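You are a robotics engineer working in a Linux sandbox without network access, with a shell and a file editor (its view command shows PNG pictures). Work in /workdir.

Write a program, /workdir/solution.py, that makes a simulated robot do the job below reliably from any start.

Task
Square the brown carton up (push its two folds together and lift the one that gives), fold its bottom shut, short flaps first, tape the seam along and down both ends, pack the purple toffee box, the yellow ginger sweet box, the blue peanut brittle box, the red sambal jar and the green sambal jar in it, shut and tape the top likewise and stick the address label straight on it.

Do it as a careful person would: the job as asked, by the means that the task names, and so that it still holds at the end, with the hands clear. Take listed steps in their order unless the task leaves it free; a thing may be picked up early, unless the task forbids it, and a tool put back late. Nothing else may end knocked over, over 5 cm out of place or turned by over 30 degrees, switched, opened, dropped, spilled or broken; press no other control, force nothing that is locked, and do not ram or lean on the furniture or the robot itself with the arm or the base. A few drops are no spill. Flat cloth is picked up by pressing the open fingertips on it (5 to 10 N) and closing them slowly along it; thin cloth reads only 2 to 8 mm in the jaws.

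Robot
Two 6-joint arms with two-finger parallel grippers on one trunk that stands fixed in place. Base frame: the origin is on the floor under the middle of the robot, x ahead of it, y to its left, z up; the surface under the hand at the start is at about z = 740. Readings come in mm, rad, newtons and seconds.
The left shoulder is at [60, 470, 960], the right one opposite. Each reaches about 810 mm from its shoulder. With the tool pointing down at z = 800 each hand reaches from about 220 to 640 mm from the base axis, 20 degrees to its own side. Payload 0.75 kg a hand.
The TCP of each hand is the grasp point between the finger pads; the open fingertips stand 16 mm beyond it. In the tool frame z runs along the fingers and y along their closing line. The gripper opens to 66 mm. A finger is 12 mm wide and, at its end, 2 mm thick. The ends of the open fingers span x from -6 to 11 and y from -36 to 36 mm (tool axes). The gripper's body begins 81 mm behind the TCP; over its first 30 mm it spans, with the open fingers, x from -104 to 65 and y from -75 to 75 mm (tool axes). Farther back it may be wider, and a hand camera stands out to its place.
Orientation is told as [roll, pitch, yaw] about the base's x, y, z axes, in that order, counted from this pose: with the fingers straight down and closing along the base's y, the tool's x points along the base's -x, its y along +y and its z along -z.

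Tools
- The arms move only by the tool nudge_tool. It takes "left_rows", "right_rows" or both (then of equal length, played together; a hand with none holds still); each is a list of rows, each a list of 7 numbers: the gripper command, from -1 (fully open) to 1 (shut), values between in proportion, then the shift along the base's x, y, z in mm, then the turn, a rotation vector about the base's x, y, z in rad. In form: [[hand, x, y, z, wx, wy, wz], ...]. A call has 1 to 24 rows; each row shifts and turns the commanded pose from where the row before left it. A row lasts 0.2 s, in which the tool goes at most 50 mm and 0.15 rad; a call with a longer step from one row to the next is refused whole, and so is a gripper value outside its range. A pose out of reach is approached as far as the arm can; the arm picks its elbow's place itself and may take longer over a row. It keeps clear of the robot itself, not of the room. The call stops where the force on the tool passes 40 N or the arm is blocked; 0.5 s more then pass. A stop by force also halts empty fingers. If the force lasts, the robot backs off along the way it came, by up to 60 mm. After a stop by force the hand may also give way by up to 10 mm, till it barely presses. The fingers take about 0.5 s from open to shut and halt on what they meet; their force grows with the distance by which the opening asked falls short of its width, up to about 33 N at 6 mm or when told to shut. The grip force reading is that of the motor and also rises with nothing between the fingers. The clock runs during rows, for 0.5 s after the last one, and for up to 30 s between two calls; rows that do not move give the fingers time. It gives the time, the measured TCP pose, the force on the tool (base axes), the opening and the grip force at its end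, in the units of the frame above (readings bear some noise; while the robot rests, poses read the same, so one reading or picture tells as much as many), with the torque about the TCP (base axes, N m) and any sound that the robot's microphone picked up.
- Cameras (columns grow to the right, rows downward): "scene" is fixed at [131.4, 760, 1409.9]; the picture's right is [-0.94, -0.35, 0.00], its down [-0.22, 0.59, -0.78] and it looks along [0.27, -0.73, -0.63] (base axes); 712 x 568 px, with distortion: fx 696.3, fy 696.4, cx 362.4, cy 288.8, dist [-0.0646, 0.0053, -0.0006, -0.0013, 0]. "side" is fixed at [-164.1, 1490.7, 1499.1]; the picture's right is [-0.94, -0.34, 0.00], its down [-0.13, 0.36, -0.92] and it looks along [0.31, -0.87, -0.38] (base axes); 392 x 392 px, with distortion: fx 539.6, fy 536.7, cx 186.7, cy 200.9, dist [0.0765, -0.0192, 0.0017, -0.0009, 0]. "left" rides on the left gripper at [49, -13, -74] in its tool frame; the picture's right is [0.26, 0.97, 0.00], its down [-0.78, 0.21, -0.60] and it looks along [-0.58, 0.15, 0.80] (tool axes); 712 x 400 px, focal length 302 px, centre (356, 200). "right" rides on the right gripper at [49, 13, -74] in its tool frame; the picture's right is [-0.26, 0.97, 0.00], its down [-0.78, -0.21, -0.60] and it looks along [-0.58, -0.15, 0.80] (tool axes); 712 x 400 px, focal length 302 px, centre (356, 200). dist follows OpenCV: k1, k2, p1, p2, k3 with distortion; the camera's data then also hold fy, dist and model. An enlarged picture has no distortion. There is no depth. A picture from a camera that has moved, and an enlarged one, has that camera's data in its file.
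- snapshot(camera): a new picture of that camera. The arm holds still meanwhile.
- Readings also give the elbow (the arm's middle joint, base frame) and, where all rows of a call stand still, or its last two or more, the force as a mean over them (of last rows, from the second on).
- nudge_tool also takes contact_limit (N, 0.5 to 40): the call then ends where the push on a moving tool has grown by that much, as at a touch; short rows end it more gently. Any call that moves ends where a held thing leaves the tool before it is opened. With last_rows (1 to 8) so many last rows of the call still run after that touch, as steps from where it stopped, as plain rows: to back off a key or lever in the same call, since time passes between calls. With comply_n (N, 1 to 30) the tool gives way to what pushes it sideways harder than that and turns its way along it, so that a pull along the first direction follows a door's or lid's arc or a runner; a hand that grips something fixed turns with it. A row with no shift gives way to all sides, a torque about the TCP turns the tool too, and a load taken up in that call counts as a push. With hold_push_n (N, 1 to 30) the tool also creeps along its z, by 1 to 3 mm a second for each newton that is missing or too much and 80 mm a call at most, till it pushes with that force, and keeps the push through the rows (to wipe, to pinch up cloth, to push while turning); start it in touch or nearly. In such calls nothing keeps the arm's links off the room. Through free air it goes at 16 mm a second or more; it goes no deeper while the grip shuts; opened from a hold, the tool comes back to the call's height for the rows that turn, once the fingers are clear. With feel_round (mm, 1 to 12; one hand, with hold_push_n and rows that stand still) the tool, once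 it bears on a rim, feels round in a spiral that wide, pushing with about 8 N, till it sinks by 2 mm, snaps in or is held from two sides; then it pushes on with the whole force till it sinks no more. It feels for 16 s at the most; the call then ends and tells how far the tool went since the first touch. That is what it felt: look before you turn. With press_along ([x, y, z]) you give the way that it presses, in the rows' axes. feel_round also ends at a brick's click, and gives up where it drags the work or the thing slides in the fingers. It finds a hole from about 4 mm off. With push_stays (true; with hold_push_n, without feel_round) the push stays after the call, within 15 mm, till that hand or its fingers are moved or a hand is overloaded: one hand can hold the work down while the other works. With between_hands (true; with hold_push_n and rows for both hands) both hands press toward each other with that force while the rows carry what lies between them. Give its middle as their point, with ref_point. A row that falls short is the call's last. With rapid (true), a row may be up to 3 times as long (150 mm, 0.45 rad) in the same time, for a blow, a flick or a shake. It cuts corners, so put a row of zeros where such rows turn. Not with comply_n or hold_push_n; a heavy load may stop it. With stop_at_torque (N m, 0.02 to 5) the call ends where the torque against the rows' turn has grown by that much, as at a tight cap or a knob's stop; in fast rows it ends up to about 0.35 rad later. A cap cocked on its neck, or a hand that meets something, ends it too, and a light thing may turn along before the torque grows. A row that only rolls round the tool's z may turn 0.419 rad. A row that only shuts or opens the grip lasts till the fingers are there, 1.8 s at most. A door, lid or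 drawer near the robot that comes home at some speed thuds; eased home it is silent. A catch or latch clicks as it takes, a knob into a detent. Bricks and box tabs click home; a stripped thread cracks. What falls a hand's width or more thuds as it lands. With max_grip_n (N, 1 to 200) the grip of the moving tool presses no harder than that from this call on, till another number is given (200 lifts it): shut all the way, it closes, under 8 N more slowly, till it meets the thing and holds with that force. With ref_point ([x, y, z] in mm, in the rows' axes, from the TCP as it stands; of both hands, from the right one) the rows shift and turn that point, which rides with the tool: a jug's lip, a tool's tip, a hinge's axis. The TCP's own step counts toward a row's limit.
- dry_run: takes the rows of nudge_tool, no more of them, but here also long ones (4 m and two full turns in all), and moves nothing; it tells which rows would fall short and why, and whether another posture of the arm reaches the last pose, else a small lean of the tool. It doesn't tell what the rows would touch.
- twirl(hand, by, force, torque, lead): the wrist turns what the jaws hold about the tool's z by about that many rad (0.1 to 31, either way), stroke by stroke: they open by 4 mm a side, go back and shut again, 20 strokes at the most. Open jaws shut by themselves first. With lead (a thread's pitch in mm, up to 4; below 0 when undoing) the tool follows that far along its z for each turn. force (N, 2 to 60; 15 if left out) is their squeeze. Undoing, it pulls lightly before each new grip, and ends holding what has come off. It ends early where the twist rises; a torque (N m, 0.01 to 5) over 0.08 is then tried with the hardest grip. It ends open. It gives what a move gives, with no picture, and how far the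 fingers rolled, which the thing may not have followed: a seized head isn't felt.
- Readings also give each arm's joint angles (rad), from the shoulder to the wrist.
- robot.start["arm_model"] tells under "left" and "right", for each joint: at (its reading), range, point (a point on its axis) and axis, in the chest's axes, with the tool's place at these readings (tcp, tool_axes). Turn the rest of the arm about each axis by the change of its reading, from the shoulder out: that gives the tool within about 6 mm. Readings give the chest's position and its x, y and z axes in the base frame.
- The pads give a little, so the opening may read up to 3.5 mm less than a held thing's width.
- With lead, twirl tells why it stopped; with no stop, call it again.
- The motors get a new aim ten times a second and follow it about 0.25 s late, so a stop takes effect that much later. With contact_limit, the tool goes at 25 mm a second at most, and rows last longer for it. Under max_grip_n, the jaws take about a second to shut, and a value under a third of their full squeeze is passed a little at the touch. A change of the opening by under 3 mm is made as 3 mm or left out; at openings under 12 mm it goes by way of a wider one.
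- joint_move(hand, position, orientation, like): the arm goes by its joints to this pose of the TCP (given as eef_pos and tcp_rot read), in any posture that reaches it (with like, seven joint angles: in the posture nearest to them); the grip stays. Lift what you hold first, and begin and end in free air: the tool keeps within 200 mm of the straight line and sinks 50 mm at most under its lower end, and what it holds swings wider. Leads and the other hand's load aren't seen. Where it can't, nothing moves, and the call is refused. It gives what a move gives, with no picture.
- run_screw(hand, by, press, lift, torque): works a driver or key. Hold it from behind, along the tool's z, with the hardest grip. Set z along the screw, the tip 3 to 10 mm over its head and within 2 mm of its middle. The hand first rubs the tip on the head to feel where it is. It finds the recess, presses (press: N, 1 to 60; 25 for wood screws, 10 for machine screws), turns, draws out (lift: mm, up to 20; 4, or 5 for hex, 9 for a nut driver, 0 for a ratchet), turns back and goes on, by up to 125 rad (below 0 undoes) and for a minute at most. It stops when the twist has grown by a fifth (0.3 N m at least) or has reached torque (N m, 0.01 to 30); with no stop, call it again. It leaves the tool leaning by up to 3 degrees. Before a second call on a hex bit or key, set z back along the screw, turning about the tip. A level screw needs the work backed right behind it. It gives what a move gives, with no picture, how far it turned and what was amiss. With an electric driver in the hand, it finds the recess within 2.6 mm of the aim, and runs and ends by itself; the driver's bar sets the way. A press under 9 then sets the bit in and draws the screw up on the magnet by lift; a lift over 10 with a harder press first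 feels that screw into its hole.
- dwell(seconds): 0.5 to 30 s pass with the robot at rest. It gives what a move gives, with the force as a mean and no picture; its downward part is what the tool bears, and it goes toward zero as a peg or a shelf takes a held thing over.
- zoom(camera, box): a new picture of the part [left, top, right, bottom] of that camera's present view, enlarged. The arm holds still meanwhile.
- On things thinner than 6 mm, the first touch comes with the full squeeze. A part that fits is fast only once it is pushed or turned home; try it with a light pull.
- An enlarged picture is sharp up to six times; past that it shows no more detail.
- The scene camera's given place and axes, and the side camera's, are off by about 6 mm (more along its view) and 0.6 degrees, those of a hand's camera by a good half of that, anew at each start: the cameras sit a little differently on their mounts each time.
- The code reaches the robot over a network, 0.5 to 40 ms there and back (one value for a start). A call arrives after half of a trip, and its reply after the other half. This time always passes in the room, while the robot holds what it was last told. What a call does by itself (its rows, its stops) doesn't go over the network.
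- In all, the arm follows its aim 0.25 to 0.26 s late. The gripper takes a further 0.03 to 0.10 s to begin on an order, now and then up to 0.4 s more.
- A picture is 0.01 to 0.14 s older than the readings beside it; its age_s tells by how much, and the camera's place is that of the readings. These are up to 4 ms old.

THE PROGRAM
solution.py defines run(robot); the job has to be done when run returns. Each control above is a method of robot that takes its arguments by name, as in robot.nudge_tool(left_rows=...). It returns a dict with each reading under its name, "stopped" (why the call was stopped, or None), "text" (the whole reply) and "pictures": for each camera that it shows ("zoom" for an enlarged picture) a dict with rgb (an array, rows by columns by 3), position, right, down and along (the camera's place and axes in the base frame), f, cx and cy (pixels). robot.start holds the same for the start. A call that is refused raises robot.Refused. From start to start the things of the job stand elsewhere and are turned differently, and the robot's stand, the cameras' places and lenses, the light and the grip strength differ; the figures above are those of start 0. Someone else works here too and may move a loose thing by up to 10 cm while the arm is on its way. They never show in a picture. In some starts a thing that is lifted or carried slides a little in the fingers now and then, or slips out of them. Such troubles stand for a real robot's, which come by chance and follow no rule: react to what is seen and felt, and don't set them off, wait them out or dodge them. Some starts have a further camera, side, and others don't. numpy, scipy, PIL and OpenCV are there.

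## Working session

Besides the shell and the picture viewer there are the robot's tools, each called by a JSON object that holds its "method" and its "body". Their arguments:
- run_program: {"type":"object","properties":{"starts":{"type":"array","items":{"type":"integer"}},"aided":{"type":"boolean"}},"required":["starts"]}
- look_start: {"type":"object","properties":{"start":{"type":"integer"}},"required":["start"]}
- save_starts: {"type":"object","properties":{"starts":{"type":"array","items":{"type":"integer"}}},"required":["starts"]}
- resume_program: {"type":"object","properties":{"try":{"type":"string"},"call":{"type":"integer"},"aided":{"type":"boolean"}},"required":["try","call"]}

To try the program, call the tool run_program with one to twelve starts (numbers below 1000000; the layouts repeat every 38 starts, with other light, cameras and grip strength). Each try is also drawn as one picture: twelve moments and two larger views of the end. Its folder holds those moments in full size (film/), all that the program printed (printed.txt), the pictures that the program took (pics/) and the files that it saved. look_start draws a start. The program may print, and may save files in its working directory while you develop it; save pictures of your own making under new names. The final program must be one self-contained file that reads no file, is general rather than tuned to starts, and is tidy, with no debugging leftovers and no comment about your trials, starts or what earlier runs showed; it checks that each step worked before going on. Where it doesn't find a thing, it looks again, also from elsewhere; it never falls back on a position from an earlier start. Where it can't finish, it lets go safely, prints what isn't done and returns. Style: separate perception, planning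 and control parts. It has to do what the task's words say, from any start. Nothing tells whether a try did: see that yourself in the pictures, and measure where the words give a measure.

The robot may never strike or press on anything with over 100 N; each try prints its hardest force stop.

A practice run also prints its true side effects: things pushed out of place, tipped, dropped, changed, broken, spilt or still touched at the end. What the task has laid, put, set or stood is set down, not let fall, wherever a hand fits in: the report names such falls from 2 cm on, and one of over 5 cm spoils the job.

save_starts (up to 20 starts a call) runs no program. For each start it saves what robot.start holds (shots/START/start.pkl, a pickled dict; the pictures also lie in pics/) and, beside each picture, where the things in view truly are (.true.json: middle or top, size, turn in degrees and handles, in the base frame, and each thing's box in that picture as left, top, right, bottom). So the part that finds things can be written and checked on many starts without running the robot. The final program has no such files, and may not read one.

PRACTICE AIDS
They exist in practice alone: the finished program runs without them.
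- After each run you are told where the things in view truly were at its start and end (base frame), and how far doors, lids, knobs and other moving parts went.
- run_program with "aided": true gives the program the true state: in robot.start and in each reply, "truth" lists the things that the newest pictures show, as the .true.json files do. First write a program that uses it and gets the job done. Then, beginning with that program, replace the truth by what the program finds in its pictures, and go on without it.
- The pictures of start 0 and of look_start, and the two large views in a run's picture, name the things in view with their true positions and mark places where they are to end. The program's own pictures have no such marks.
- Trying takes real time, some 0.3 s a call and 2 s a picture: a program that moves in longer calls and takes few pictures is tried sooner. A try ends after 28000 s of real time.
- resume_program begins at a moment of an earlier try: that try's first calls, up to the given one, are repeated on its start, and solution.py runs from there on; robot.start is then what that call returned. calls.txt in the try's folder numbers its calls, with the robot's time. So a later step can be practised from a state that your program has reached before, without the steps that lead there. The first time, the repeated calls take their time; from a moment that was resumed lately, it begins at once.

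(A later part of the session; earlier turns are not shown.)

View /workdir/dev/v.png

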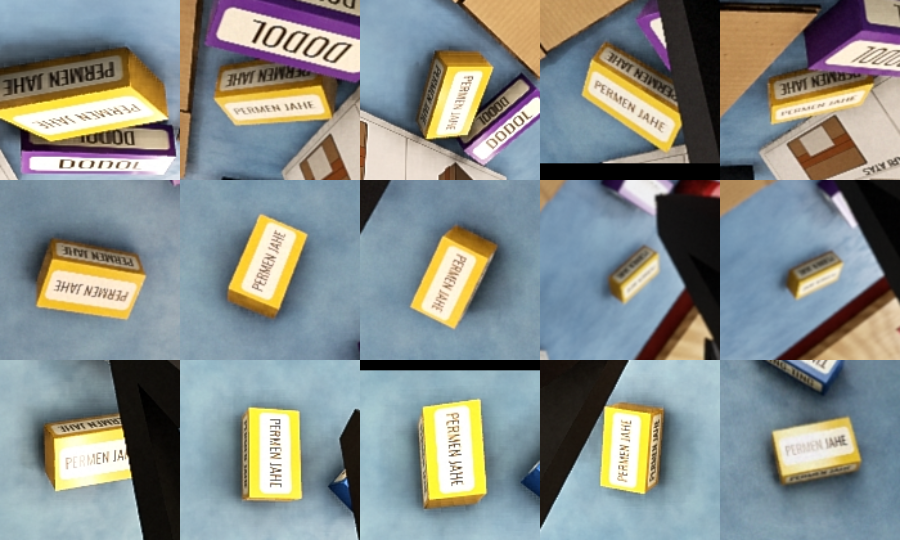

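```bash
cd /workdir; ls; ls src dev; wc -l src/*; cat src/10_geometry.py
```

```text
dev
pics
runs
shots
solution.py
src
start0
dev:
__pycache__
ba.py
ba2.py
ba3.py
build.sh
c.sh
cat.py
fitk.py
gun.py
l.sh
last.sh
lay.py
lib.py
m0.png
m1.png
m2.png
m3.png
m_056_start29.pkl
m_056_start3.pkl
mask.png
mksurvey.py
mont.py
p_056_start29.pkl
p_056_start3.pkl
sol.py
steps.py
survey.pkl
sv0.pkl
sv12.pkl
sv13.pkl
sv26.pkl
sv3.pkl
sv36.pkl
sv5.pkl
sv9.pkl
t1.py
t2.py
t3.py
tab.py
v.png
v2.png
wrap.py

src:
10_geometry.py
20_perception.py
22_models.py
30_planning.py
40_control.py
50_job.py
  185 src/10_geometry.py
  176 src/20_perception.py
  143 src/22_models.py
  118 src/30_planning.py
  158 src/40_control.py
   42 src/50_job.py
  822 total
"""Set up a carton, pack it, tape it and label it with two arms.

The file has five parts: geometry and kinematics, perception, planning, control and the job itself.
Lengths are in mm, angles in rad and forces in N. A pose is a pair (position, rotation matrix).
"""
import itertools

import cv2
import numpy as np
from scipy.optimize import minimize
from scipy.spatial import cKDTree
from scipy.spatial.transform import Rotation

# ======================================================================================================
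# Geometry and kinematics
# ======================================================================================================

DEG = np.pi / 180
X, Y, Z = np.eye(3)
TABLE = 740.0
SIDES = ("left", "right")


class Trouble(Exception):
    """A step did not work out."""


def vec(*values):
    return np.array(values, float)


def norm(v):
    return float(np.linalg.norm(v))


def unit(v):
    return np.asarray(v, float) / np.linalg.norm(v)


def flat(v):
    return vec(v[0], v[1], 0)


def at_height(p, z):
    return vec(p[0], p[1], z)


def cross(a, b):
    return np.array([a[1] * b[2] - a[2] * b[1], a[2] * b[0] - a[0] * b[2], a[0] * b[1] - a[1] * b[0]])


def wrap(angle, period=2 * np.pi):
    return (angle + period / 2) % period - period / 2


def rot(v):
    """The matrix of a rotation vector."""
    return cv2.Rodrigues(np.asarray(v, float))[0]


def rotvec(matrix):
    return Rotation.from_matrix(matrix).as_rotvec()


def rot_y(a):
    c, s = np.cos(a), np.sin(a)
    return np.array([[c, 0, s], [0, 1, 0], [-s, 0, c]])


def rot_z(a):
    c, s = np.cos(a), np.sin(a)
    return np.array([[c, -s, 0], [s, c, 0], [0, 0, 1]])


def heading(yaw):
    return vec(np.cos(yaw), np.sin(yaw), 0)


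def mix(a, b, angle):
    """The direction that is turned by the angle from a toward b."""
    return a * np.cos(angle) + b * np.sin(angle)


def frame(z, y=None, x=None):
    """Axes with the given z, and with y or x as near as can be to the one given."""
    z = unit(z)
    if y is None:
        y = cross(z, x)
    y = unit(y - z * (y @ z))
    return np.column_stack([cross(y, z), y, z])


def blend(a, b, t):
    """The pose that lies the share t of the way from a to b."""
    return a[0] + (b[0] - a[0]) * t, rot(rotvec(b[1] @ a[1].T) * t) @ a[1]


def shifted(pose, by):
    return pose[0] + by, pose[1]


def turned(pose, matrix, about):
    return about + matrix @ (pose[0] - about), matrix @ pose[1]


def placed(point, axes, local):
    """The pose with these axes that has its own point `local` at `point`."""
    return point - axes @ local, axes


def box_corners(size):
    return np.array(list(itertools.product((-0.5, 0.5), repeat=3))) * size


UPPER_ARM, FOREARM, WRIST, ELBOW_OFFSET = 305.9, 300.0, 199.8, 0.1965
JOINT_LOW = vec(-3.0, -1.76, 0.42, -3.0, -1.78, -3.0)
JOINT_HIGH = vec(3.0, 1.17, 3.03, 3.0, 2.14, 3.0)
TIP = vec(2.5, 0, 16)


class Kinematics:
    """One arm. Joint angles are as they are read; `zero` is what the true angles have beyond that."""

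    def __init__(self, side):
        self.sign = 1 if side == "right" else -1
        self.shoulder = vec(60, -470 * self.sign, 960)
        self.zero = np.zeros(6)

    def chain(self, q):
        """TCP, tool axes, elbow, wrist and the six joint axes at the true angles q."""
        base = rot_z(self.sign * q[0])
        elbow = self.shoulder + (base @ rot_y(q[1] + ELBOW_OFFSET))[:, 2] * UPPER_ARM
        fore = base @ rot_y(q[1] + q[2])
        wrist = elbow + fore[:, 2] * FOREARM
        rolled = fore @ rot_z(self.sign * q[3])
        tool = rolled @ rot_y(q[4]) @ rot_z(self.sign * q[5])
        axes = [Z * self.sign, base[:, 1], base[:, 1], fore[:, 2] * self.sign, rolled[:, 1], tool[:, 2] * self.sign]
        return wrist + tool[:, 2] * WRIST, tool, elbow, wrist, axes

    def pose(self, q):
        return self.chain(q + self.zero)[:2]

    def read_pose(self, q):
        """The pose that the robot itself reckons from these angles."""
        return self.chain(q)[:2]

    def solutions(self, pose):
        """The joint angles for a pose, with the wrist bent forward and backward; none if out of reach."""
        reach = pose[0] - pose[1][:, 2] * WRIST - self.shoulder
        d, r = norm(reach), np.hypot(*reach[:2])
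        if not 30 < d < UPPER_ARM + FOREARM - 0.1:
            return []
        turn = np.arctan2(reach[1], reach[0])
        upper = np.arctan2(r, reach[2]) - np.arccos((UPPER_ARM ** 2 + d * d - FOREARM ** 2) / (2 * UPPER_ARM * d))
        fore = np.arctan2(r - UPPER_ARM * np.sin(upper), reach[2] - UPPER_ARM * np.cos(upper))
        fore = upper + (fore - upper) % (2 * np.pi)
        m = (rot_z(turn) @ rot_y(fore)).T @ pose[1]
        return [vec(self.sign * turn, upper - ELBOW_OFFSET, fore - upper + ELBOW_OFFSET,
                    self.sign * np.arctan2(b * m[1, 2], b * m[0, 2]), b * np.arccos(np.clip(m[2, 2], -1, 1)),
                    self.sign * np.arctan2(b * m[2, 1], -b * m[2, 0])) - self.zero for b in (1, -1)]

    def nearest(self, start, pose, point=TIP):
        """Angles near `start` that bring the tool's `point` to where the pose has it, and the axes nearly."""
        q, goal = start.copy(), pose[0] + pose[1] @ point
        for _ in range(30):
            p, tool, elbow, wrist, axes = self.chain(q + self.zero)
            p = p + tool @ point
            pivots = (self.shoulder, self.shoulder, elbow, wrist, wrist, wrist)
            jacobian = np.array([np.r_[cross(a, p - o), 150 * a] for a, o in zip(axes, pivots)]).T
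            miss = np.r_[goal - p, 150 * rotvec(pose[1] @ tool.T)]
            pull, normal = jacobian.T @ miss + 50 * (start - q), jacobian.T @ jacobian + 50 * np.eye(6)
            step = np.linalg.solve(normal, pull)
            held = (q <= JOINT_LOW) & (step < 0) | (q >= JOINT_HIGH) & (step > 0)
            if held.any():
                step = np.linalg.solve(normal + np.diag(held * 1e10), pull)
            q = np.clip(q + step * min(1, 0.3 / (np.abs(step).max() + 1e-9)), JOINT_LOW, JOINT_HIGH)
            if np.abs(step).max() < 2e-4:
                break
        return q


def joint_margin(q):
    return float(np.minimum(q - JOINT_LOW, JOINT_HIGH - q).min())
```

```bash
cd /workdir; cat src/20_perception.py src/22_models.py
```

```text
# ======================================================================================================
# Perception
# ======================================================================================================

DARK, OTHER, CLOTH, CARD, WHITE, PURPLE, YELLOW, BLUE, RED, GREEN, ORANGE = range(11)


def sort_colours(rgb):
    """The colour class of each pixel. DARK is the robot or deep shade, CLOTH the table's top."""
    rgb = cv2.GaussianBlur(rgb, (0, 0), 0.7)
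    hue, strength, value = (part.astype(int) for part in cv2.split(cv2.cvtColor(rgb, cv2.COLOR_RGB2HSV_FULL)))
    hue = hue * 360 // 256
    bluish = (hue > 180) & (hue < 240) & (strength > 30)
    lit = bluish & (value > 110)
    usual_hue, usual = (np.median(hue[lit]), np.median(strength[lit])) if lit.sum() > 20000 else (206, 100)
    classes = [(DARK, (value < 42) | (value < 120) & (strength * value < 22 * 255)),
               (BLUE, bluish & (hue > usual_hue + 3) & (strength > usual + 15)
                & (5 * (hue - usual_hue) + strength - usual > 75)),
               (CLOTH, bluish),
               (WHITE, (strength < 42) & (value > 140)),
               (PURPLE, (hue >= 250) & (hue < 320) & (strength > 45)),
               (GREEN, (hue > 85) & (hue < 160) & (strength > 65)),
               (YELLOW, (hue > 45) & (hue < 66) & (strength > 85)),
               (RED, ((hue > 345) | (hue < 9)) & (strength > 120)),
               (ORANGE, (hue > 22) & (hue <= 42) & (strength > 172)),
               (CARD, (hue > 23) & (hue <= 45) & (strength > 72))]
    return np.select([where for _, where in classes], [name for name, _ in classes], OTHER).astype(np.uint8)


class View:
    """A picture without distortion, and the place of its camera."""

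    def __init__(self, picture, source, arm=None):
        self.source, self.q = source, None if arm is None else arm.q.copy()
        self.rgb = np.ascontiguousarray(picture["rgb"], np.uint8)
        self.focal = vec(picture["f"], picture.get("fy") or picture["f"])
        self.centre = vec(picture["cx"], picture["cy"]) - 0.5
        if picture.get("dist") is not None:
            lens = np.array([[self.focal[0], 0, self.centre[0]], [0, self.focal[1], self.centre[1]], [0, 0, 1]])
            self.rgb = cv2.undistort(self.rgb, lens, np.asarray(picture["dist"], float))
        axes = np.column_stack([picture["right"], picture["down"], picture["along"]])
        self.told = np.asarray(picture["position"], float), Rotation.from_matrix(axes).as_matrix()
        self.place, self.axes = self.told
        self.colours = sort_colours(self.rgb)

    def corrected(self, errors, arm=None):
        """The camera's pose, given its errors: shift and turn on its mount, then the zeros of the arm's joints."""
        place, axes = self.told
        if arm is not None:
            read, true = arm.read_pose(self.q), arm.read_pose(self.q + errors[6:])
            change = true[1] @ read[1].T
            place, axes = true[0] + change @ (place - read[0]), change @ axes
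        return place + axes @ errors[:3], axes @ rot(errors[3:6])

    def project(self, points):
        """Pixels and depths of points."""
        local = (points - self.place) @ self.axes
        return self.centre + self.focal * local[..., :2] / np.maximum(local[..., 2:], 1.0), local[..., 2]

    def colours_at(self, points):
        """The colour class that is seen toward each point; DARK outside the picture."""
        pixels, depth = self.project(points)
        size = np.array(self.colours.shape[::-1])
        inside = (depth > 30) & ((pixels >= 0) & (pixels <= size - 1)).all(axis=-1)
        pixels = np.clip(np.round(pixels), 0, size - 1).astype(int)
        return np.where(inside, self.colours[pixels[..., 1], pixels[..., 0]], DARK)

    def outline(self, parts):
        """The part of the picture around convex solids (an array of their corners), and their mask in it."""
        local = (parts - self.place) @ self.axes
        if local[..., 2].min() < 15:
            local = [cut_at_depth(part, 15) for part in local if part[:, 2].max() > 15]
        pixels = [self.centre + self.focal * part[:, :2] / part[:, 2:] for part in local]
        every = np.vstack(pixels + [np.full((0, 2), 0.0)])
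        low = np.maximum(every.min(axis=0, initial=1e4), 0).astype(int)
        high = np.minimum(every.max(axis=0, initial=-1) + 2, self.colours.shape[::-1]).astype(int)
        mask = np.zeros(np.maximum(high - low, 0)[::-1], np.uint8)
        if mask.size:
            for part in pixels:
                cv2.fillConvexPoly(mask, cv2.convexHull(((part - low) * 8).astype(np.int32)), 1, cv2.LINE_8, 3)
        return np.s_[low[1]:low[1] + mask.shape[0], low[0]:low[0] + mask.shape[1]], mask

    def sights(self, pixels):
        """Unit directions, in the camera's own axes, of pixels."""
        rays = np.c_[(pixels - self.centre) / self.focal, np.ones(len(pixels))]
        return rays / np.linalg.norm(rays, axis=1)[:, None]


def cut_at_depth(corners, depth):
    """Corners of what is left of a convex solid beyond a depth."""
    far, near = corners[corners[:, 2] > depth][:, None], corners[corners[:, 2] <= depth][None]
    cuts = far + (near - far) * (depth - far[..., 2:]) / (near[..., 2:] - far[..., 2:])
    return np.vstack([far[:, 0], cuts.reshape(-1, 3)])


def find_features(view):
    """Pixels and descriptors of spots that can be told again, and whether each has the table's blue."""
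    dark = cv2.morphologyEx((view.colours == DARK).astype(np.uint8), cv2.MORPH_OPEN, np.ones((9, 9), np.uint8))
    bright = 1 - cv2.dilate(dark, np.ones((13, 13), np.uint8))
    spots, words = cv2.SIFT_create(1500, contrastThreshold=0.012).detectAndCompute(
        cv2.cvtColor(view.rgb, cv2.COLOR_RGB2GRAY), bright)
    if len(spots) < 2:
        return np.zeros((2, 2)), np.zeros((2, 128), np.float32), np.zeros(2, bool)
    pixels = np.array([s.pt for s in spots]) - 0.25
    blue = cv2.erode((view.colours == CLOTH).astype(np.uint8), np.ones((11, 11), np.uint8))
    return pixels, np.sqrt(words / words.sum(axis=1, keepdims=True)), blue[tuple(pixels[:, ::-1].astype(int).T)] > 0


class Calibration:
    """The zeros of the joints and the errors of the camera mounts, from spots that several pictures share."""

    SPREAD = {"left": np.r_[[3] * 3, [0.4 * DEG] * 3, [2 * DEG] * 6], "right": np.r_[[3] * 3, [0.4 * DEG] * 3, [2 * DEG] * 6],
              "scene": np.r_[[7] * 3, [0.6 * DEG] * 3]}

    def __init__(self, views, arms):
        self.views, self.arms = views, arms
        self._match()
        x = np.zeros(sum(map(len, self.SPREAD.values())))
        for scale in (20, 10, 5, 2.5, 1.5, 1):
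            use = np.abs(self._misfit(x, slice(None))).max(axis=1) < 4 * scale
            for _ in range(3):
                misfit = self._misfit(x, use)
                slopes = np.column_stack([(self._misfit(x + d, use) - misfit).ravel() / 1e-3 for d in 1e-3 * np.eye(len(x))])
                weight = np.repeat(1 / (scale ** 2 + (misfit ** 2).sum(axis=1)), 2)
                x -= np.linalg.solve(slopes.T @ (slopes * weight[:, None]) + np.eye(len(x)),
                                     slopes.T @ (weight * misfit.ravel()) + x)
        self.errors = self._split(x)
        self.agree = np.abs(self._misfit(x, slice(None))).max(axis=1) < 1.5
        self.points = self._triangulate(x)

    def _match(self):
        features = [find_features(view) for view in self.views]
        pairs, sights, on_table = [], [], []
        for i, j in itertools.combinations(range(len(self.views)), 2):
            if self.views[i].source == self.views[j].source == "scene":
                continue
            likeness = features[i][1] @ features[j][1].T
            rows, partner = np.arange(len(likeness)), likeness.argmax(axis=1)
            mutual, best = likeness.argmax(axis=0)[partner] == rows, likeness[rows, partner]
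            likeness[rows, partner] = 0
            good = mutual & (1 - best < 0.64 * (1 - likeness.max(axis=1)))
            pairs += [(i, j)] * int(good.sum())
            sights.append(np.stack([self.views[i].sights(features[i][0][good]),
                                    self.views[j].sights(features[j][0][partner[good]])], axis=1))
            on_table.append(features[i][2][good] & features[j][2][partner[good]])
        self.pairs, self.sights, self.on_table = np.array(pairs), np.vstack(sights), np.concatenate(on_table)

    def _split(self, x):
        parts = np.split(x, np.cumsum([len(s) for s in self.SPREAD.values()])[:-1])
        return {name: part * spread for (name, spread), part in zip(self.SPREAD.items(), parts)}

    def _rays(self, x, use):
        errors = self._split(x)
        poses = [view.corrected(errors[view.source], self.arms.get(view.source)) for view in self.views]
        places, axes = (np.array(part)[self.pairs[use]] for part in zip(*poses))
        return places, np.einsum("nkij,nkj->nki", axes, self.sights[use])

    def _misfit(self, x, use):
        """In about pixels: how far two rays pass each other, or how far apart they meet the table."""
        places, rays = self._rays(x, use)
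        normals = np.cross((places[:, 1] - places[:, 0])[:, None], rays)
        passing = 300 * (normals[:, 0] * rays[:, 1]).sum(axis=1) / np.sqrt((normals ** 2).sum(axis=(1, 2)) + 1e-9)
        down = np.maximum(-rays[..., 2], 0.1)
        length = (places[..., 2] - TABLE) / down
        met = (places + rays * length[..., None])[..., :2]
        apart = 300 * (met[:, 1] - met[:, 0]) / np.linalg.norm(length / np.sqrt(down), axis=1)[:, None]
        return np.where(self.on_table[use, None], apart, np.c_[passing, 0 * passing])

    def _triangulate(self, x):
        places, rays = self._rays(x, self.agree & ~self.on_table)
        across = np.cross(rays[:, 0], rays[:, 1])
        sine = np.linalg.norm(across, axis=1)
        length = (np.cross(places[:, 1] - places[:, 0], rays[:, 1]) * across).sum(axis=1) / (sine ** 2 + 1e-9)
        return (places[:, 0] + rays[:, 0] * length[:, None])[(sine > 0.15) & (length > 120)]


def liking(**weights):
    """How much each colour class speaks for a thing. What isn't named speaks against it, but for DARK."""
    table = np.full(ORANGE + 1, -1.0, np.float32)
    table[DARK] = 0
    for name, weight in weights.items():
        table[globals()[name.upper()]] = weight
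    return table


class Evidence:
    """Pictures, weighed for one kind of thing."""

    def __init__(self, views, weights):
        self.views, self.weights = views, weights
        self.maps = [weights[view.colours] for view in views]

    def score(self, parts):
        total = 0.0
        for view, weights in zip(self.views, self.maps):
            window, mask = view.outline(parts)
            if mask.size:
                total += cv2.mean(weights[window], mask)[0] * cv2.countNonZero(mask)
        return total

    def support(self, parts):
        """How many pixels within the outlines speak for the thing, and their share of those that tell anything."""
        seen = np.concatenate([weights[window][mask > 0] for weights, (window, mask)
                               in zip(self.maps, (view.outline(parts) for view in self.views))] + [[]])
        pro, contra = seen[seen > 0].sum(), -seen[seen < 0].sum()
        return pro, pro / (pro + contra + 1)


def best_values(score, start, steps, stiffness=0.0, rounds=2):
    """The values near `start` that score best; `stiffness` holds them near it."""
    start, steps = np.asarray(start, float), np.asarray(steps, float)
    x = np.zeros(len(start))
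    for size in 0.5 ** np.arange(rounds):
        simplex = x + size * np.vstack([np.zeros(len(x)), np.eye(len(x))])
        x = minimize(lambda v: np.sum(stiffness * v ** 2) - score(start + v * steps), x, method="Nelder-Mead",
                     options=dict(initial_simplex=simplex, xatol=0.04, fatol=np.inf, maxfev=60 * len(x),
                                  adaptive=len(x) > 4)).x
    return start + x * steps


def slab(centre, size):
    return np.tile(box_corners(size) + centre, (3, 1))


def drum(centre, diameter, height):
    ring = np.array([heading(a) for a in np.arange(12) * np.pi / 6]) * diameter * 0.512
    return np.vstack([ring - Z * height / 2, ring + Z * height / 2]) + centre


class Thing:
    """A rigid thing on the table. Each of its layers is a list of convex solids with the colours to be seen there."""

    def __init__(self, name, size, layers, period=np.pi, middle=0.0):
        self.name, self.size, self.period, self.middle = name, vec(*size), period, middle
        self.layers = [(np.array(solids), weights) for solids, weights in layers]
        self.place, self.yaw = None, 0.0

    @property
    def round(self):
        return self.period == 0

    def block(self):
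        return Block(self.place + Z * self.size[2] / 2, self.size, self.yaw)

    def _parts(self, solids, values):
        return solids @ rot_z(0.0 if self.round else values[2]).T + at_height(values, TABLE)

    def _guesses(self, views, region):
        (x0, y0), (x1, y1) = region
        grid = np.stack(np.meshgrid(np.arange(x0, x1, 5.0), np.arange(y0, y1, 5.0), [TABLE + self.size[2] - 2]), -1)[:, :, 0]
        votes = np.array([self.layers[0][1][view.colours_at(grid)] for view in views])
        votes = np.where(votes > 0, 3 * votes ** 2, votes).sum(axis=0) / ((votes != 0).sum(axis=0) + 1)
        votes = cv2.GaussianBlur(np.maximum(votes, 0).astype(np.float32), (0, 0), self.size[:2].min() / 12)
        for _ in range(5):
            peak = grid[np.unravel_index(votes.argmax(), votes.shape)]
            votes[np.linalg.norm(grid - peak, axis=2) < self.size[:2].min() * 0.45] = 0
            yaws = [0.0] if self.round else np.arange(0, self.period, 15 * DEG)
            yield [vec(*(peak - heading(yaw) * self.middle)[:2], yaw) for yaw in yaws]

    def locate(self, views, region):
        """Looks for the thing within a region (least and greatest x and y); tells whether it was found."""
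        layers = [(Evidence(views, weights), solids) for solids, weights in self.layers]

        def score(values):
            return sum(evidence.score(self._parts(solids, values)) for evidence, solids in layers)

        count = 2 if self.round else 3
        guesses = sorted((max(group, key=score) for group in self._guesses(views, region)), key=score)[-3:]
        best = max((best_values(score, guess[:count], (10, 10, 0.15)[:count]) for guess in guesses), key=score)
        pixels, share = self.found = layers[0][0].support(self._parts(layers[0][1], best))
        if pixels < 150 or share < 0.55:
            return False
        self.place, self.yaw = at_height(best, TABLE), 0.0 if self.round else wrap(best[2], self.period)
        return True


def make_goods():
    others = dict(purple=-0.5, yellow=-0.5, blue=-0.5, red=-0.3, green=-0.3)
    goods = []
    for name, size in (("purple toffee box", (105, 48, 32)), ("yellow ginger sweet box", (85, 50, 30)),
                       ("blue peanut brittle box", (95, 45, 35))):
        colour = name.split()[0]
        body = [slab(Z * size[2] / 2, size)], liking(**{**others, colour: 1}, white=0, other=0, card=-0.5, cloth=-0.6)
        print_on_top = [slab(Z * size[2], vec(*size) * (0.9, 0.58, 0))], liking(white=0.5, other=0.2, card=0)
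        goods.append(Thing(name, size, [body, print_on_top]))
    for colour in ("red", "green"):
        lid = [drum(Z * 52, 51, 16)], liking(**{**others, colour: 1}, white=-0.5, other=-0.5)
        goods.append(Thing(colour + " sambal jar", (51, 51, 60), [lid], period=0))
    return goods


def make_gun():
    body = [slab((-88, -17, 29), (132, 25, 24)), drum(vec(35, 9, 29), 109, 48)], liking(red=1, orange=1, card=0.5, other=0)
    red = [slab((-88, -17, 29), (132, 25, 24)), drum(vec(35, 9, 54), 74, 1)], liking(red=1, other=0)
    return Thing("tape gun", (307, 125, 58), [body, red], 2 * np.pi, 35.0)


def make_label():
    return Thing("address label", (76, 114, 75), [([slab(Z * 75, (76, 114, 0))], liking(white=1, other=0, red=0, dark=-0.1))])


def make_blank():
    """The carton as it lies flat; its x runs from the left fold to the right one."""
    return Thing("flat carton", (410, 271, 12), [([slab(Z * 6, (412, 270, 9))], liking(card=1, orange=0.3, red=0))])


def find_table(views):
    """The least and greatest x and y of the table's top."""
    xs, ys = np.arange(60, 1000, 5.0), np.arange(-1000, 1000, 5.0)
    grid = np.stack(np.meshgrid(xs, ys, [TABLE], indexing="ij"), -1)[:, :, 0]
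    seen = np.array([view.colours_at(grid) for view in views])
    top = cv2.morphologyEx(((seen == CLOTH).sum(axis=0) > 0.5 * (seen != DARK).sum(axis=0)).astype(np.uint8),
                           cv2.MORPH_OPEN, np.ones((3, 3), np.uint8))
    rows, columns = np.nonzero(top.sum(axis=1) > 20)[0], np.nonzero(top.sum(axis=0) > 20)[0]
    if not len(rows) or not len(columns):
        raise Trouble("the table was not seen")
    return vec(xs[rows[0]], ys[columns[0]]), vec(xs[rows[-1]], ys[columns[-1]])
```

```bash
cd /workdir; cat src/30_planning.py src/40_control.py src/50_job.py; cat dev/wrap.py dev/build.sh
```

```text
# ======================================================================================================
# Planning
# ======================================================================================================

class Block:
    """An upright box that the arms keep clear of."""

    def __init__(self, centre, size, yaw=0.0):
        self.centre, self.half, self.axes = np.asarray(centre, float), np.asarray(size, float) / 2, rot_z(yaw)

    def distance(self, points):
        beyond = np.abs((points - self.centre) @ self.axes) - self.half
        return np.linalg.norm(np.maximum(beyond, 0), axis=1) + np.minimum(beyond.max(axis=1), 0)


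class Cloud:
    """Points seen on something that the arms keep clear of."""

    def __init__(self, points):
        self.tree = cKDTree(points)

    def distance(self, points):
        return self.tree.query(points)[0] - 15


TABLE_BLOCK = Block((600, 0, TABLE - 200), (1000, 3000, 400))
STAND = [Block((0, 0, 700), (260, 1200, 280)), Block((0, 0, 1000), (160, 700, 700))]


def hand_balls(gap):
    """Balls (x, y, z, radius in the tool frame) that cover a hand whose fingers are `gap` apart."""
    finger = [(2.5, 2, 11, 6), (2.5, 5, -2, 10), (2.5, 9, -20, 13), (2.5, 14, -40, 17), (2.5, 19, -64, 21)]
    body = [(0, 56, -96, 22), (0, -56, -96, 22), (0, 22, -98, 25), (0, -22, -98, 25), (30, 0, -100, 22),
            (55, 9, -85, 17), (55, -9, -85, 17), (-50, 0, -118, 26), (-86, 0, -117, 28), (0, 0, -140, 42),
            (0, 0, -190, 46)]
    return np.array([(x, s * (y + gap / 2), z, r) for x, y, z, r in finger for s in (1, -1)] + body, float)


def hand_clearance(pose, gap, obstacles):
    balls = hand_balls(gap)
    points = pose[0] + balls[:, :3] @ pose[1].T
    return min(float((o.distance(points) - balls[:, 3]).min()) for o in obstacles)


def arm_balls(arm, q):
    """Centres and radii of balls that cover an arm and its load."""
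    p, tool, elbow, wrist, _ = arm.chain(q + arm.zero)
    hand = np.vstack([hand_balls(arm.width), arm.load])
    links = [wrist + (elbow - wrist) * t for t in (0.2, 0.4, 0.6, 0.8, 1)] + [(elbow + arm.shoulder) / 2]
    return np.vstack([p + hand[:, :3] @ tool.T, links]), np.r_[hand[:, 3], 42, 42, 44, 46, 55, 50]


def arm_clearance(arm, q, obstacles, other=None):
    """How far the arm stays from the obstacles, and from the balls of the other arm."""
    points, radii = arm_balls(arm, q)
    least = min(float((o.distance(points) - radii).min()) for o in obstacles)
    if other is not None:
        apart = np.linalg.norm(points[:, None] - other[0][None], axis=2) - radii[:, None] - other[1][None]
        least = min(least, float(apart.min()) - 10)
    return least


def joint_distance(a, b):
    return float(np.abs((a - b) * (1, 1, 0.8, 0.4, 0.5, 0.25)).max())


def plan_route(arm, goal, obstacles, other, wanted=35.0):
    """Joint waypoints that take the arm to `goal` through free air."""
    rng = np.random.default_rng(0)
    ends = [arm_clearance(arm, q, obstacles, other) for q in (arm.q, goal)]

    def free(a, b):
        for t in np.linspace(0, 1, int(joint_distance(a, b) / 0.05) + 2):
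            q = a + (b - a) * t
            allowed = min(wanted, *(c - 4 + 60 * joint_distance(q, e) for c, e in zip(ends, (arm.q, goal))))
            if arm_clearance(arm, q, obstacles, other) < allowed:
                return False
        return True

    def raised(q, by):
        return arm.nearest(q, shifted(arm.pose(q), by))

    if free(arm.q, goal):
        return [goal]
    for height in (60, 130, 200, 280):
        first, last = raised(arm.q, Z * height), raised(goal, Z * height)
        for way in ([first, goal], [last, goal], [first, last, goal]):
            if all(free(a, b) for a, b in zip([arm.q] + way, way)):
                return way
    for attempt in range(150):
        first, last = (raised(q, rng.normal(0, 50, 3) + Z * 90) for q in (arm.q, goal))
        middle = np.clip((first + last) / 2 + rng.normal(0, 0.2 + attempt / 250, 6), JOINT_LOW, JOINT_HIGH)
        way = [first, middle, last, goal]
        if all(free(a, b) for a, b in zip([arm.q] + way, way)):
            return way
    raise Trouble("no free way for an arm")


def posture_for(arm, poses, tolerance=0.12):
    """Joint angles at the first of the poses from which the arm can pass through them all, and their cost."""
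    best = (None, np.inf)
    reach = poses[0][0] - poses[0][1][:, 2] * WRIST - arm.shoulder
    within = shifted(poses[0], -unit(reach) * max(0.0, norm(reach) - 590))
    for seed in arm.solutions(within):
        q, first, cost = np.clip(seed, JOINT_LOW, JOINT_HIGH), None, 0.3 * (seed[4] < 0)
        worst = 0.0
        for pose in poses:
            q = arm.nearest(q, pose)
            first = q if first is None else first
            got = arm.pose(q)
            miss = max(norm(rotvec(got[1] @ pose[1].T)), norm(got[0] + got[1] @ TIP - pose[0] - pose[1] @ TIP) / 30)
            worst = max(worst, np.inf if miss > tolerance else 5 * miss + max(0, 0.25 - joint_margin(q))
                        + 2 * max(0, 0.3 - abs(q[4])))
        if cost + worst < best[1]:
            best = (first, cost + worst)
    return best


# ======================================================================================================
# Control
# ======================================================================================================

class Arm(Kinematics):
    """An arm with its readings and with what it has been told."""

    def __init__(self, side):
        super().__init__(side)
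        self.side = side
        self.q = self.sent = self.goal = None
        self.bias = np.zeros(6)
        self.depth = 0.0
        self.grip = -1.0
        self.width = self.squeeze = 0.0
        self.force = np.zeros(3)
        self.load = np.zeros((0, 4))

    def read(self, reply):
        self.q = np.delete(np.array(reply[self.side + "_joint angles"], float), 2)
        self.width, self.squeeze = reply[self.side + "_grip_width"], reply[self.side + "_finger_force"]
        self.force = np.array(reply[self.side + "_contact_force"], float)

    def forget_aim(self):
        self.sent, self.goal, self.bias, self.depth = self.q.copy(), self.q.copy(), np.zeros(6), 0.0

    def open_to(self, gap):
        self.grip = float(np.clip(1 - gap / 33, -1, 1))

    @property
    def now(self):
        return self.pose(self.q)

    @property
    def aim(self):
        return self.pose(self.goal)

    def where(self, point=TIP):
        p, axes = self.now
        return p + axes @ point

    def miss(self, point=TIP):
        """From where a point of the tool is to where it should be."""
        p, axes = self.aim
        return p + axes @ point - self.where(point)


class Rig:
    """Both arms. The joints are soft, so every call ends with a correction for the next one."""

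    def __init__(self, robot):
        self.robot = robot
        self.left, self.right = self.arms = [Arm(side) for side in SIDES]
        self.heard = ""
        self.take(robot.start)
        for arm in self.arms:
            arm.forget_aim()

    def other(self, arm):
        return self.right if arm is self.left else self.left

    def take(self, reply):
        for arm in self.arms:
            arm.read(reply)
        self.heard += "".join(line for line in reply["text"].split("\n") if line.startswith("heard"))

    def wait(self, seconds):
        self.take(self.robot.dwell(seconds=seconds))

    def play(self, ways, pace):
        """Takes the arms through their joint waypoints together, at `pace` mm a row at most."""
        steps = {arm: [arm.sent] for arm in ways}
        for goals in zip(*ways.values()):
            count = max(self._row_count(arm, steps[arm][-1], q, pace) for arm, q in zip(ways, goals))
            for arm, q in zip(ways, goals):
                steps[arm] += list(np.linspace(steps[arm][-1], q, count + 1)[1:])
        for first in range(0, len(next(iter(steps.values()))) - 1, 24):
            rows = {}
            for arm in ways:
                poses = [arm.read_pose(q) for q in steps[arm][first:first + 25]]
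                rows[arm.side + "_rows"] = [[arm.grip, *map(float, b[0] - a[0]), *map(float, rotvec(b[1] @ a[1].T))]
                                            for a, b in zip(poses, poses[1:])]
                arm.sent = steps[arm][first:first + 25][-1]
            reply = self.robot.nudge_tool(**rows)
            self.take(reply)
            if reply["stopped"]:
                for arm in ways:
                    arm.forget_aim()
                raise Trouble("an arm was stopped: " + str(reply["stopped"]))

    @staticmethod
    def _row_count(arm, a, b, pace):
        poses = [arm.read_pose(q) for q in np.linspace(a, b, 9)]
        need = max(max(norm(n[0] - p[0]) / pace, norm(rotvec(n[1] @ p[1].T)) / min(0.14, pace / 200))
                   for p, n in zip(poses, poses[1:]))
        return max(1, int(np.ceil(8 * need)), int(np.ceil(np.abs(a - b).max() / 0.2)))

    @staticmethod
    def _command(arm, q):
        return np.clip(q + arm.bias, JOINT_LOW - (0.04, 0.04, 0.13, 0.04, 0.04, 0.04), JOINT_HIGH + 0.04)

    def swing(self, ways, pace=46):
        """Moves through free air by joint waypoints."""
        for arm, way in ways.items():
            arm.bias, arm.depth, arm.goal = arm.bias * (0, 0.5, 0.5, 0, 0, 0), 0.0, way[-1]
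        self.play({arm: [self._command(arm, q) for q in way] for arm, way in ways.items()}, pace)
        for arm in ways:
            self._correct(arm, TIP, None)

    def follow(self, paths, pace=25, push=None, point=TIP):
        """Moves the tools through poses. `push` maps an arm to a direction and the force to keep along it."""
        push, ways = push or {}, {}
        for arm, poses in paths.items():
            if arm not in push:
                arm.depth = 0.0
            ways[arm] = []
            for pose in poses:
                arm.goal = arm.nearest(arm.goal, pose, point)
                deeper = arm.nearest(arm.goal, shifted(pose, push[arm][0] * arm.depth), point) if arm in push else arm.goal
                ways[arm].append(self._command(arm, deeper))
        self.play(ways, pace)
        for arm in paths:
            self._correct(arm, point, push.get(arm))

    @staticmethod
    def _correct(arm, point, push):
        goal, miss = arm.goal, arm.miss(point)
        if push is not None:
            along, newtons = push
            goal = arm.nearest(goal, shifted(arm.aim, -along * (miss @ along)), point)
            give = 1.6 - 0.9 * abs(along[2])
            arm.depth = float(np.clip(arm.depth + np.clip((newtons + arm.force @ along) * give, -12, 9), -25, 70))
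        elif arm.force @ unit(miss + 1e-9) < -22:
            return
        arm.bias = np.clip(arm.bias + 0.8 * (goal - arm.q), -0.14, 0.14)

    def line(self, goals, pace=25, **options):
        """Moves the tools straight to their poses."""
        count = max(max(norm(pose[0] - arm.aim[0]) / 40, norm(rotvec(pose[1] @ arm.aim[1].T)) / 0.25)
                    for arm, pose in goals.items())
        shares = np.linspace(0, 1, int(count) + 2)[1:]
        self.follow({arm: [blend(arm.aim, pose, t) for t in shares] for arm, pose in goals.items()}, pace, **options)

    def settle(self, *arms, within=2.0, tries=4, point=TIP):
        """Corrects until the tools are where they should be."""
        for _ in range(tries):
            off = [arm for arm in arms if norm(arm.miss(point)) > within or np.abs(arm.goal - arm.q).max() > within / 60]
            if not off:
                return
            self.follow({arm: [arm.aim] for arm in off}, point=point)

    def set_fingers(self, gaps):
        """Opens or shuts fingers while the tools stand still."""
        for arm, gap in gaps.items():
            arm.open_to(gap)
        self.play({arm: [arm.sent] * 2 for arm in gaps}, 25)


# ======================================================================================================
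# The job
# ======================================================================================================

SURVEY = {
    "left": [(0.43, 0.65, 1.09, 0.42, 1.88, -0.8), (0.24, 0.58, 1.38, 0.85, 1.26, -1.88),
             (0.37, -0.12, 2.52, 1.39, 0.67, -2.5), (0.28, 0.44, 1.28, -0.42, 1.88, -1.8),
             (-0.39, 0.96, 0.56, 0.21, 1.84, -1.31), (-0.2, 0.06, 1.66, -0.09, 1.92, -0.56),
             (0.52, 0.78, 0.75, 0.38, 1.66, 1.66), (0.43, 0.77, 0.84, 0.93, 1.58, 1.64),
             (0.0, -0.9, 2.45, 0.07, 0.91, 2.57), (-0.07, -0.55, 2.46, 0.75, 0.51, 2.19),
             (0.39, -0.23, 2.13, 0.57, 0.56, 2.75), (0.06, 0.39, 1.3, 0.02, 1.09, 2.82)],
    "right": [(0.2, 0.13, 1.73, 0.06, 1.49, 0.39), (0.12, -0.08, 1.97, 0.56, 1.02, 0.96),
              (0.03, -0.85, 2.76, 0.71, 0.55, 2.04), (0.48, 0.68, 1.35, 1.06, 1.67, 1.21),
              (-0.44, 0.03, 1.95, 0.97, 1.19, 0.71), (-1.15, -0.11, 2.55, 0.98, 1.14, 1.01),
              (0.3, 0.31, 1.86, 0.87, 1.42, -0.21), (0.38, 0.65, 0.92, 0.62, 1.62, -0.51),
              (0.37, 0.7, 0.9, 0.41, 1.63, -0.8), (0.27, 0.93, 0.77, 0.59, 1.83, -2.13),
              (0.32, 0.39, 1.35, -0.65, 1.81, -1.86), (-0.46, 0.28, 2.0, 1.13, 0.97, -1.9)]}
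UNSEEN = [Block((760, 55, 800), (300, 480, 200)), Block((800, 55, 900), (260, 480, 240)),
          Block((500, 0, 770), (700, 1500, 100))]


class Job:
    def __init__(self, robot):
        self.rig = Rig(robot)
        self.left, self.right = self.rig.arms

    def survey(self):
        rig = self.rig
        for arm in rig.arms:
            arm.open_to(66)
            other = rig.other(arm)
            rig.swing({arm: plan_route(arm, vec(*SURVEY[arm.side][0]), [TABLE_BLOCK] + STAND + UNSEEN, arm_balls(other, other.q))})
        self.raw = []
        for k in range(12):
            rig.swing({arm: [vec(*SURVEY[arm.side][k])] for arm in rig.arms})
            rig.wait(0.5)
            for arm in rig.arms:
                self.raw.append(View(rig.robot.snapshot(camera=arm.side)["pictures"][arm.side], arm.side, arm))
            if k in (2, 6):
                self.raw.append(View(rig.robot.snapshot(camera="scene")["pictures"]["scene"], "scene"))

    STEPS = ("survey",)
"""development wrapper: counts calls, keeps the truth, pickles the job after each step"""
import sys,pickle,time,traceback,glob
import sol
from sol import *
np.set_printoptions(precision=1,suppress=True,linewidth=170)
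TRUTH={};FRESH=set()
class Proxy:
    def __init__(s,r,n=0): s._r=r;s.n=n;s.start=r.start;s.Refused=r.Refused;s.t=r.start.get('time',0);s.note(r.start)
    def note(s,o):
        if 'truth' in o:
            FRESH.clear()
            for t in o['truth']: TRUTH[t['name']]=t;FRESH.add(t['name'])
        s.t=o.get('time',s.t);return o
    def __getattr__(s,k):
        f=getattr(s._r,k)
        def g(**kw):
            s.n+=1;o=s.note(f(**kw))
            ex=[l for l in o['text'].split('\n') if 'reach' in l or 'short' in l or l.startswith('heard') and 'rip' not in l]
            if o.get('stopped') or ex: print(f'  [{s.n}]',o.get('stopped') or '',' / '.join(ex)[:200])
            return o
        return g
def save(job,name):
    r=job.rig.robot;held=[o for o in vars(job).values() if getattr(o,'robot',None) is r]
    for o in held: o.robot=None
    pickle.dump((job,r.n,TRUTH),open(f'st_{name}.pkl','wb'))
    for o in held: o.robot=r
def load(spec):
    run,name=spec.split(':');return pickle.load(open(glob.glob(f'/workdir/runs/{run}*/st_{name}.pkl')[0],'rb'))
def tcarton():
    T=TRUTH;c=T.get('brown carton')
    if not c: return ''
    g=lambda n:(f"{T['brown carton '+n]['now']:.0f}" if 'brown carton '+n in T else '?')+('' if 'brown carton '+n in FRESH else '~')
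    return f"T{[int(x) for x in c['centre']]} {c['yaw']:.0f}/{c['tilt']} w{g('left wall')},{g('right wall')} B "+' '.join(g(a+' bottom flap') for a in ('left','right','front','back'))+' T '+' '.join(g(a+' top flap') for a in ('left','right','front','back'))
def main(robot,resume=None,until=None,then=None,steps=None):
    sys.stdout=open('log.txt','w',buffering=1);t0=time.time();todo=list(Job.STEPS)
    if resume:
        job,n,T=load(resume);TRUTH.update(T);p=Proxy(robot,n)
        for o in vars(job).values():
            if hasattr(o,'robot'): o.robot=p
        name=resume.split(':')[1]
        if name in todo: todo=todo[todo.index(name)+1:]
    else: p=Proxy(robot);job=Job(p)
    if steps is not None: todo=steps
    sol.DEV=sys.modules[__name__];sol.JOB=job
    try:
        for name in todo:
            getattr(job,name)();save(job,name);print(f'== {name} call {p.n} sim {p.t:.0f} real {time.time()-t0:.0f}',tcarton())
            if name==until: break
        if then: then(job);save(job,'then');print('== then',p.n)
    except Exception:
        print(traceback.format_exc()[-900:]);save(job,'fail');print('== fail',p.n)
        for c in ('scene',): p.snapshot(camera=c);print(tcarton())
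#!/bin/bash
cd /workdir; cat src/[0-9]*.py > dev/sol.py; python3 -c "import ast;ast.parse(open('dev/sol.py').read())"
```

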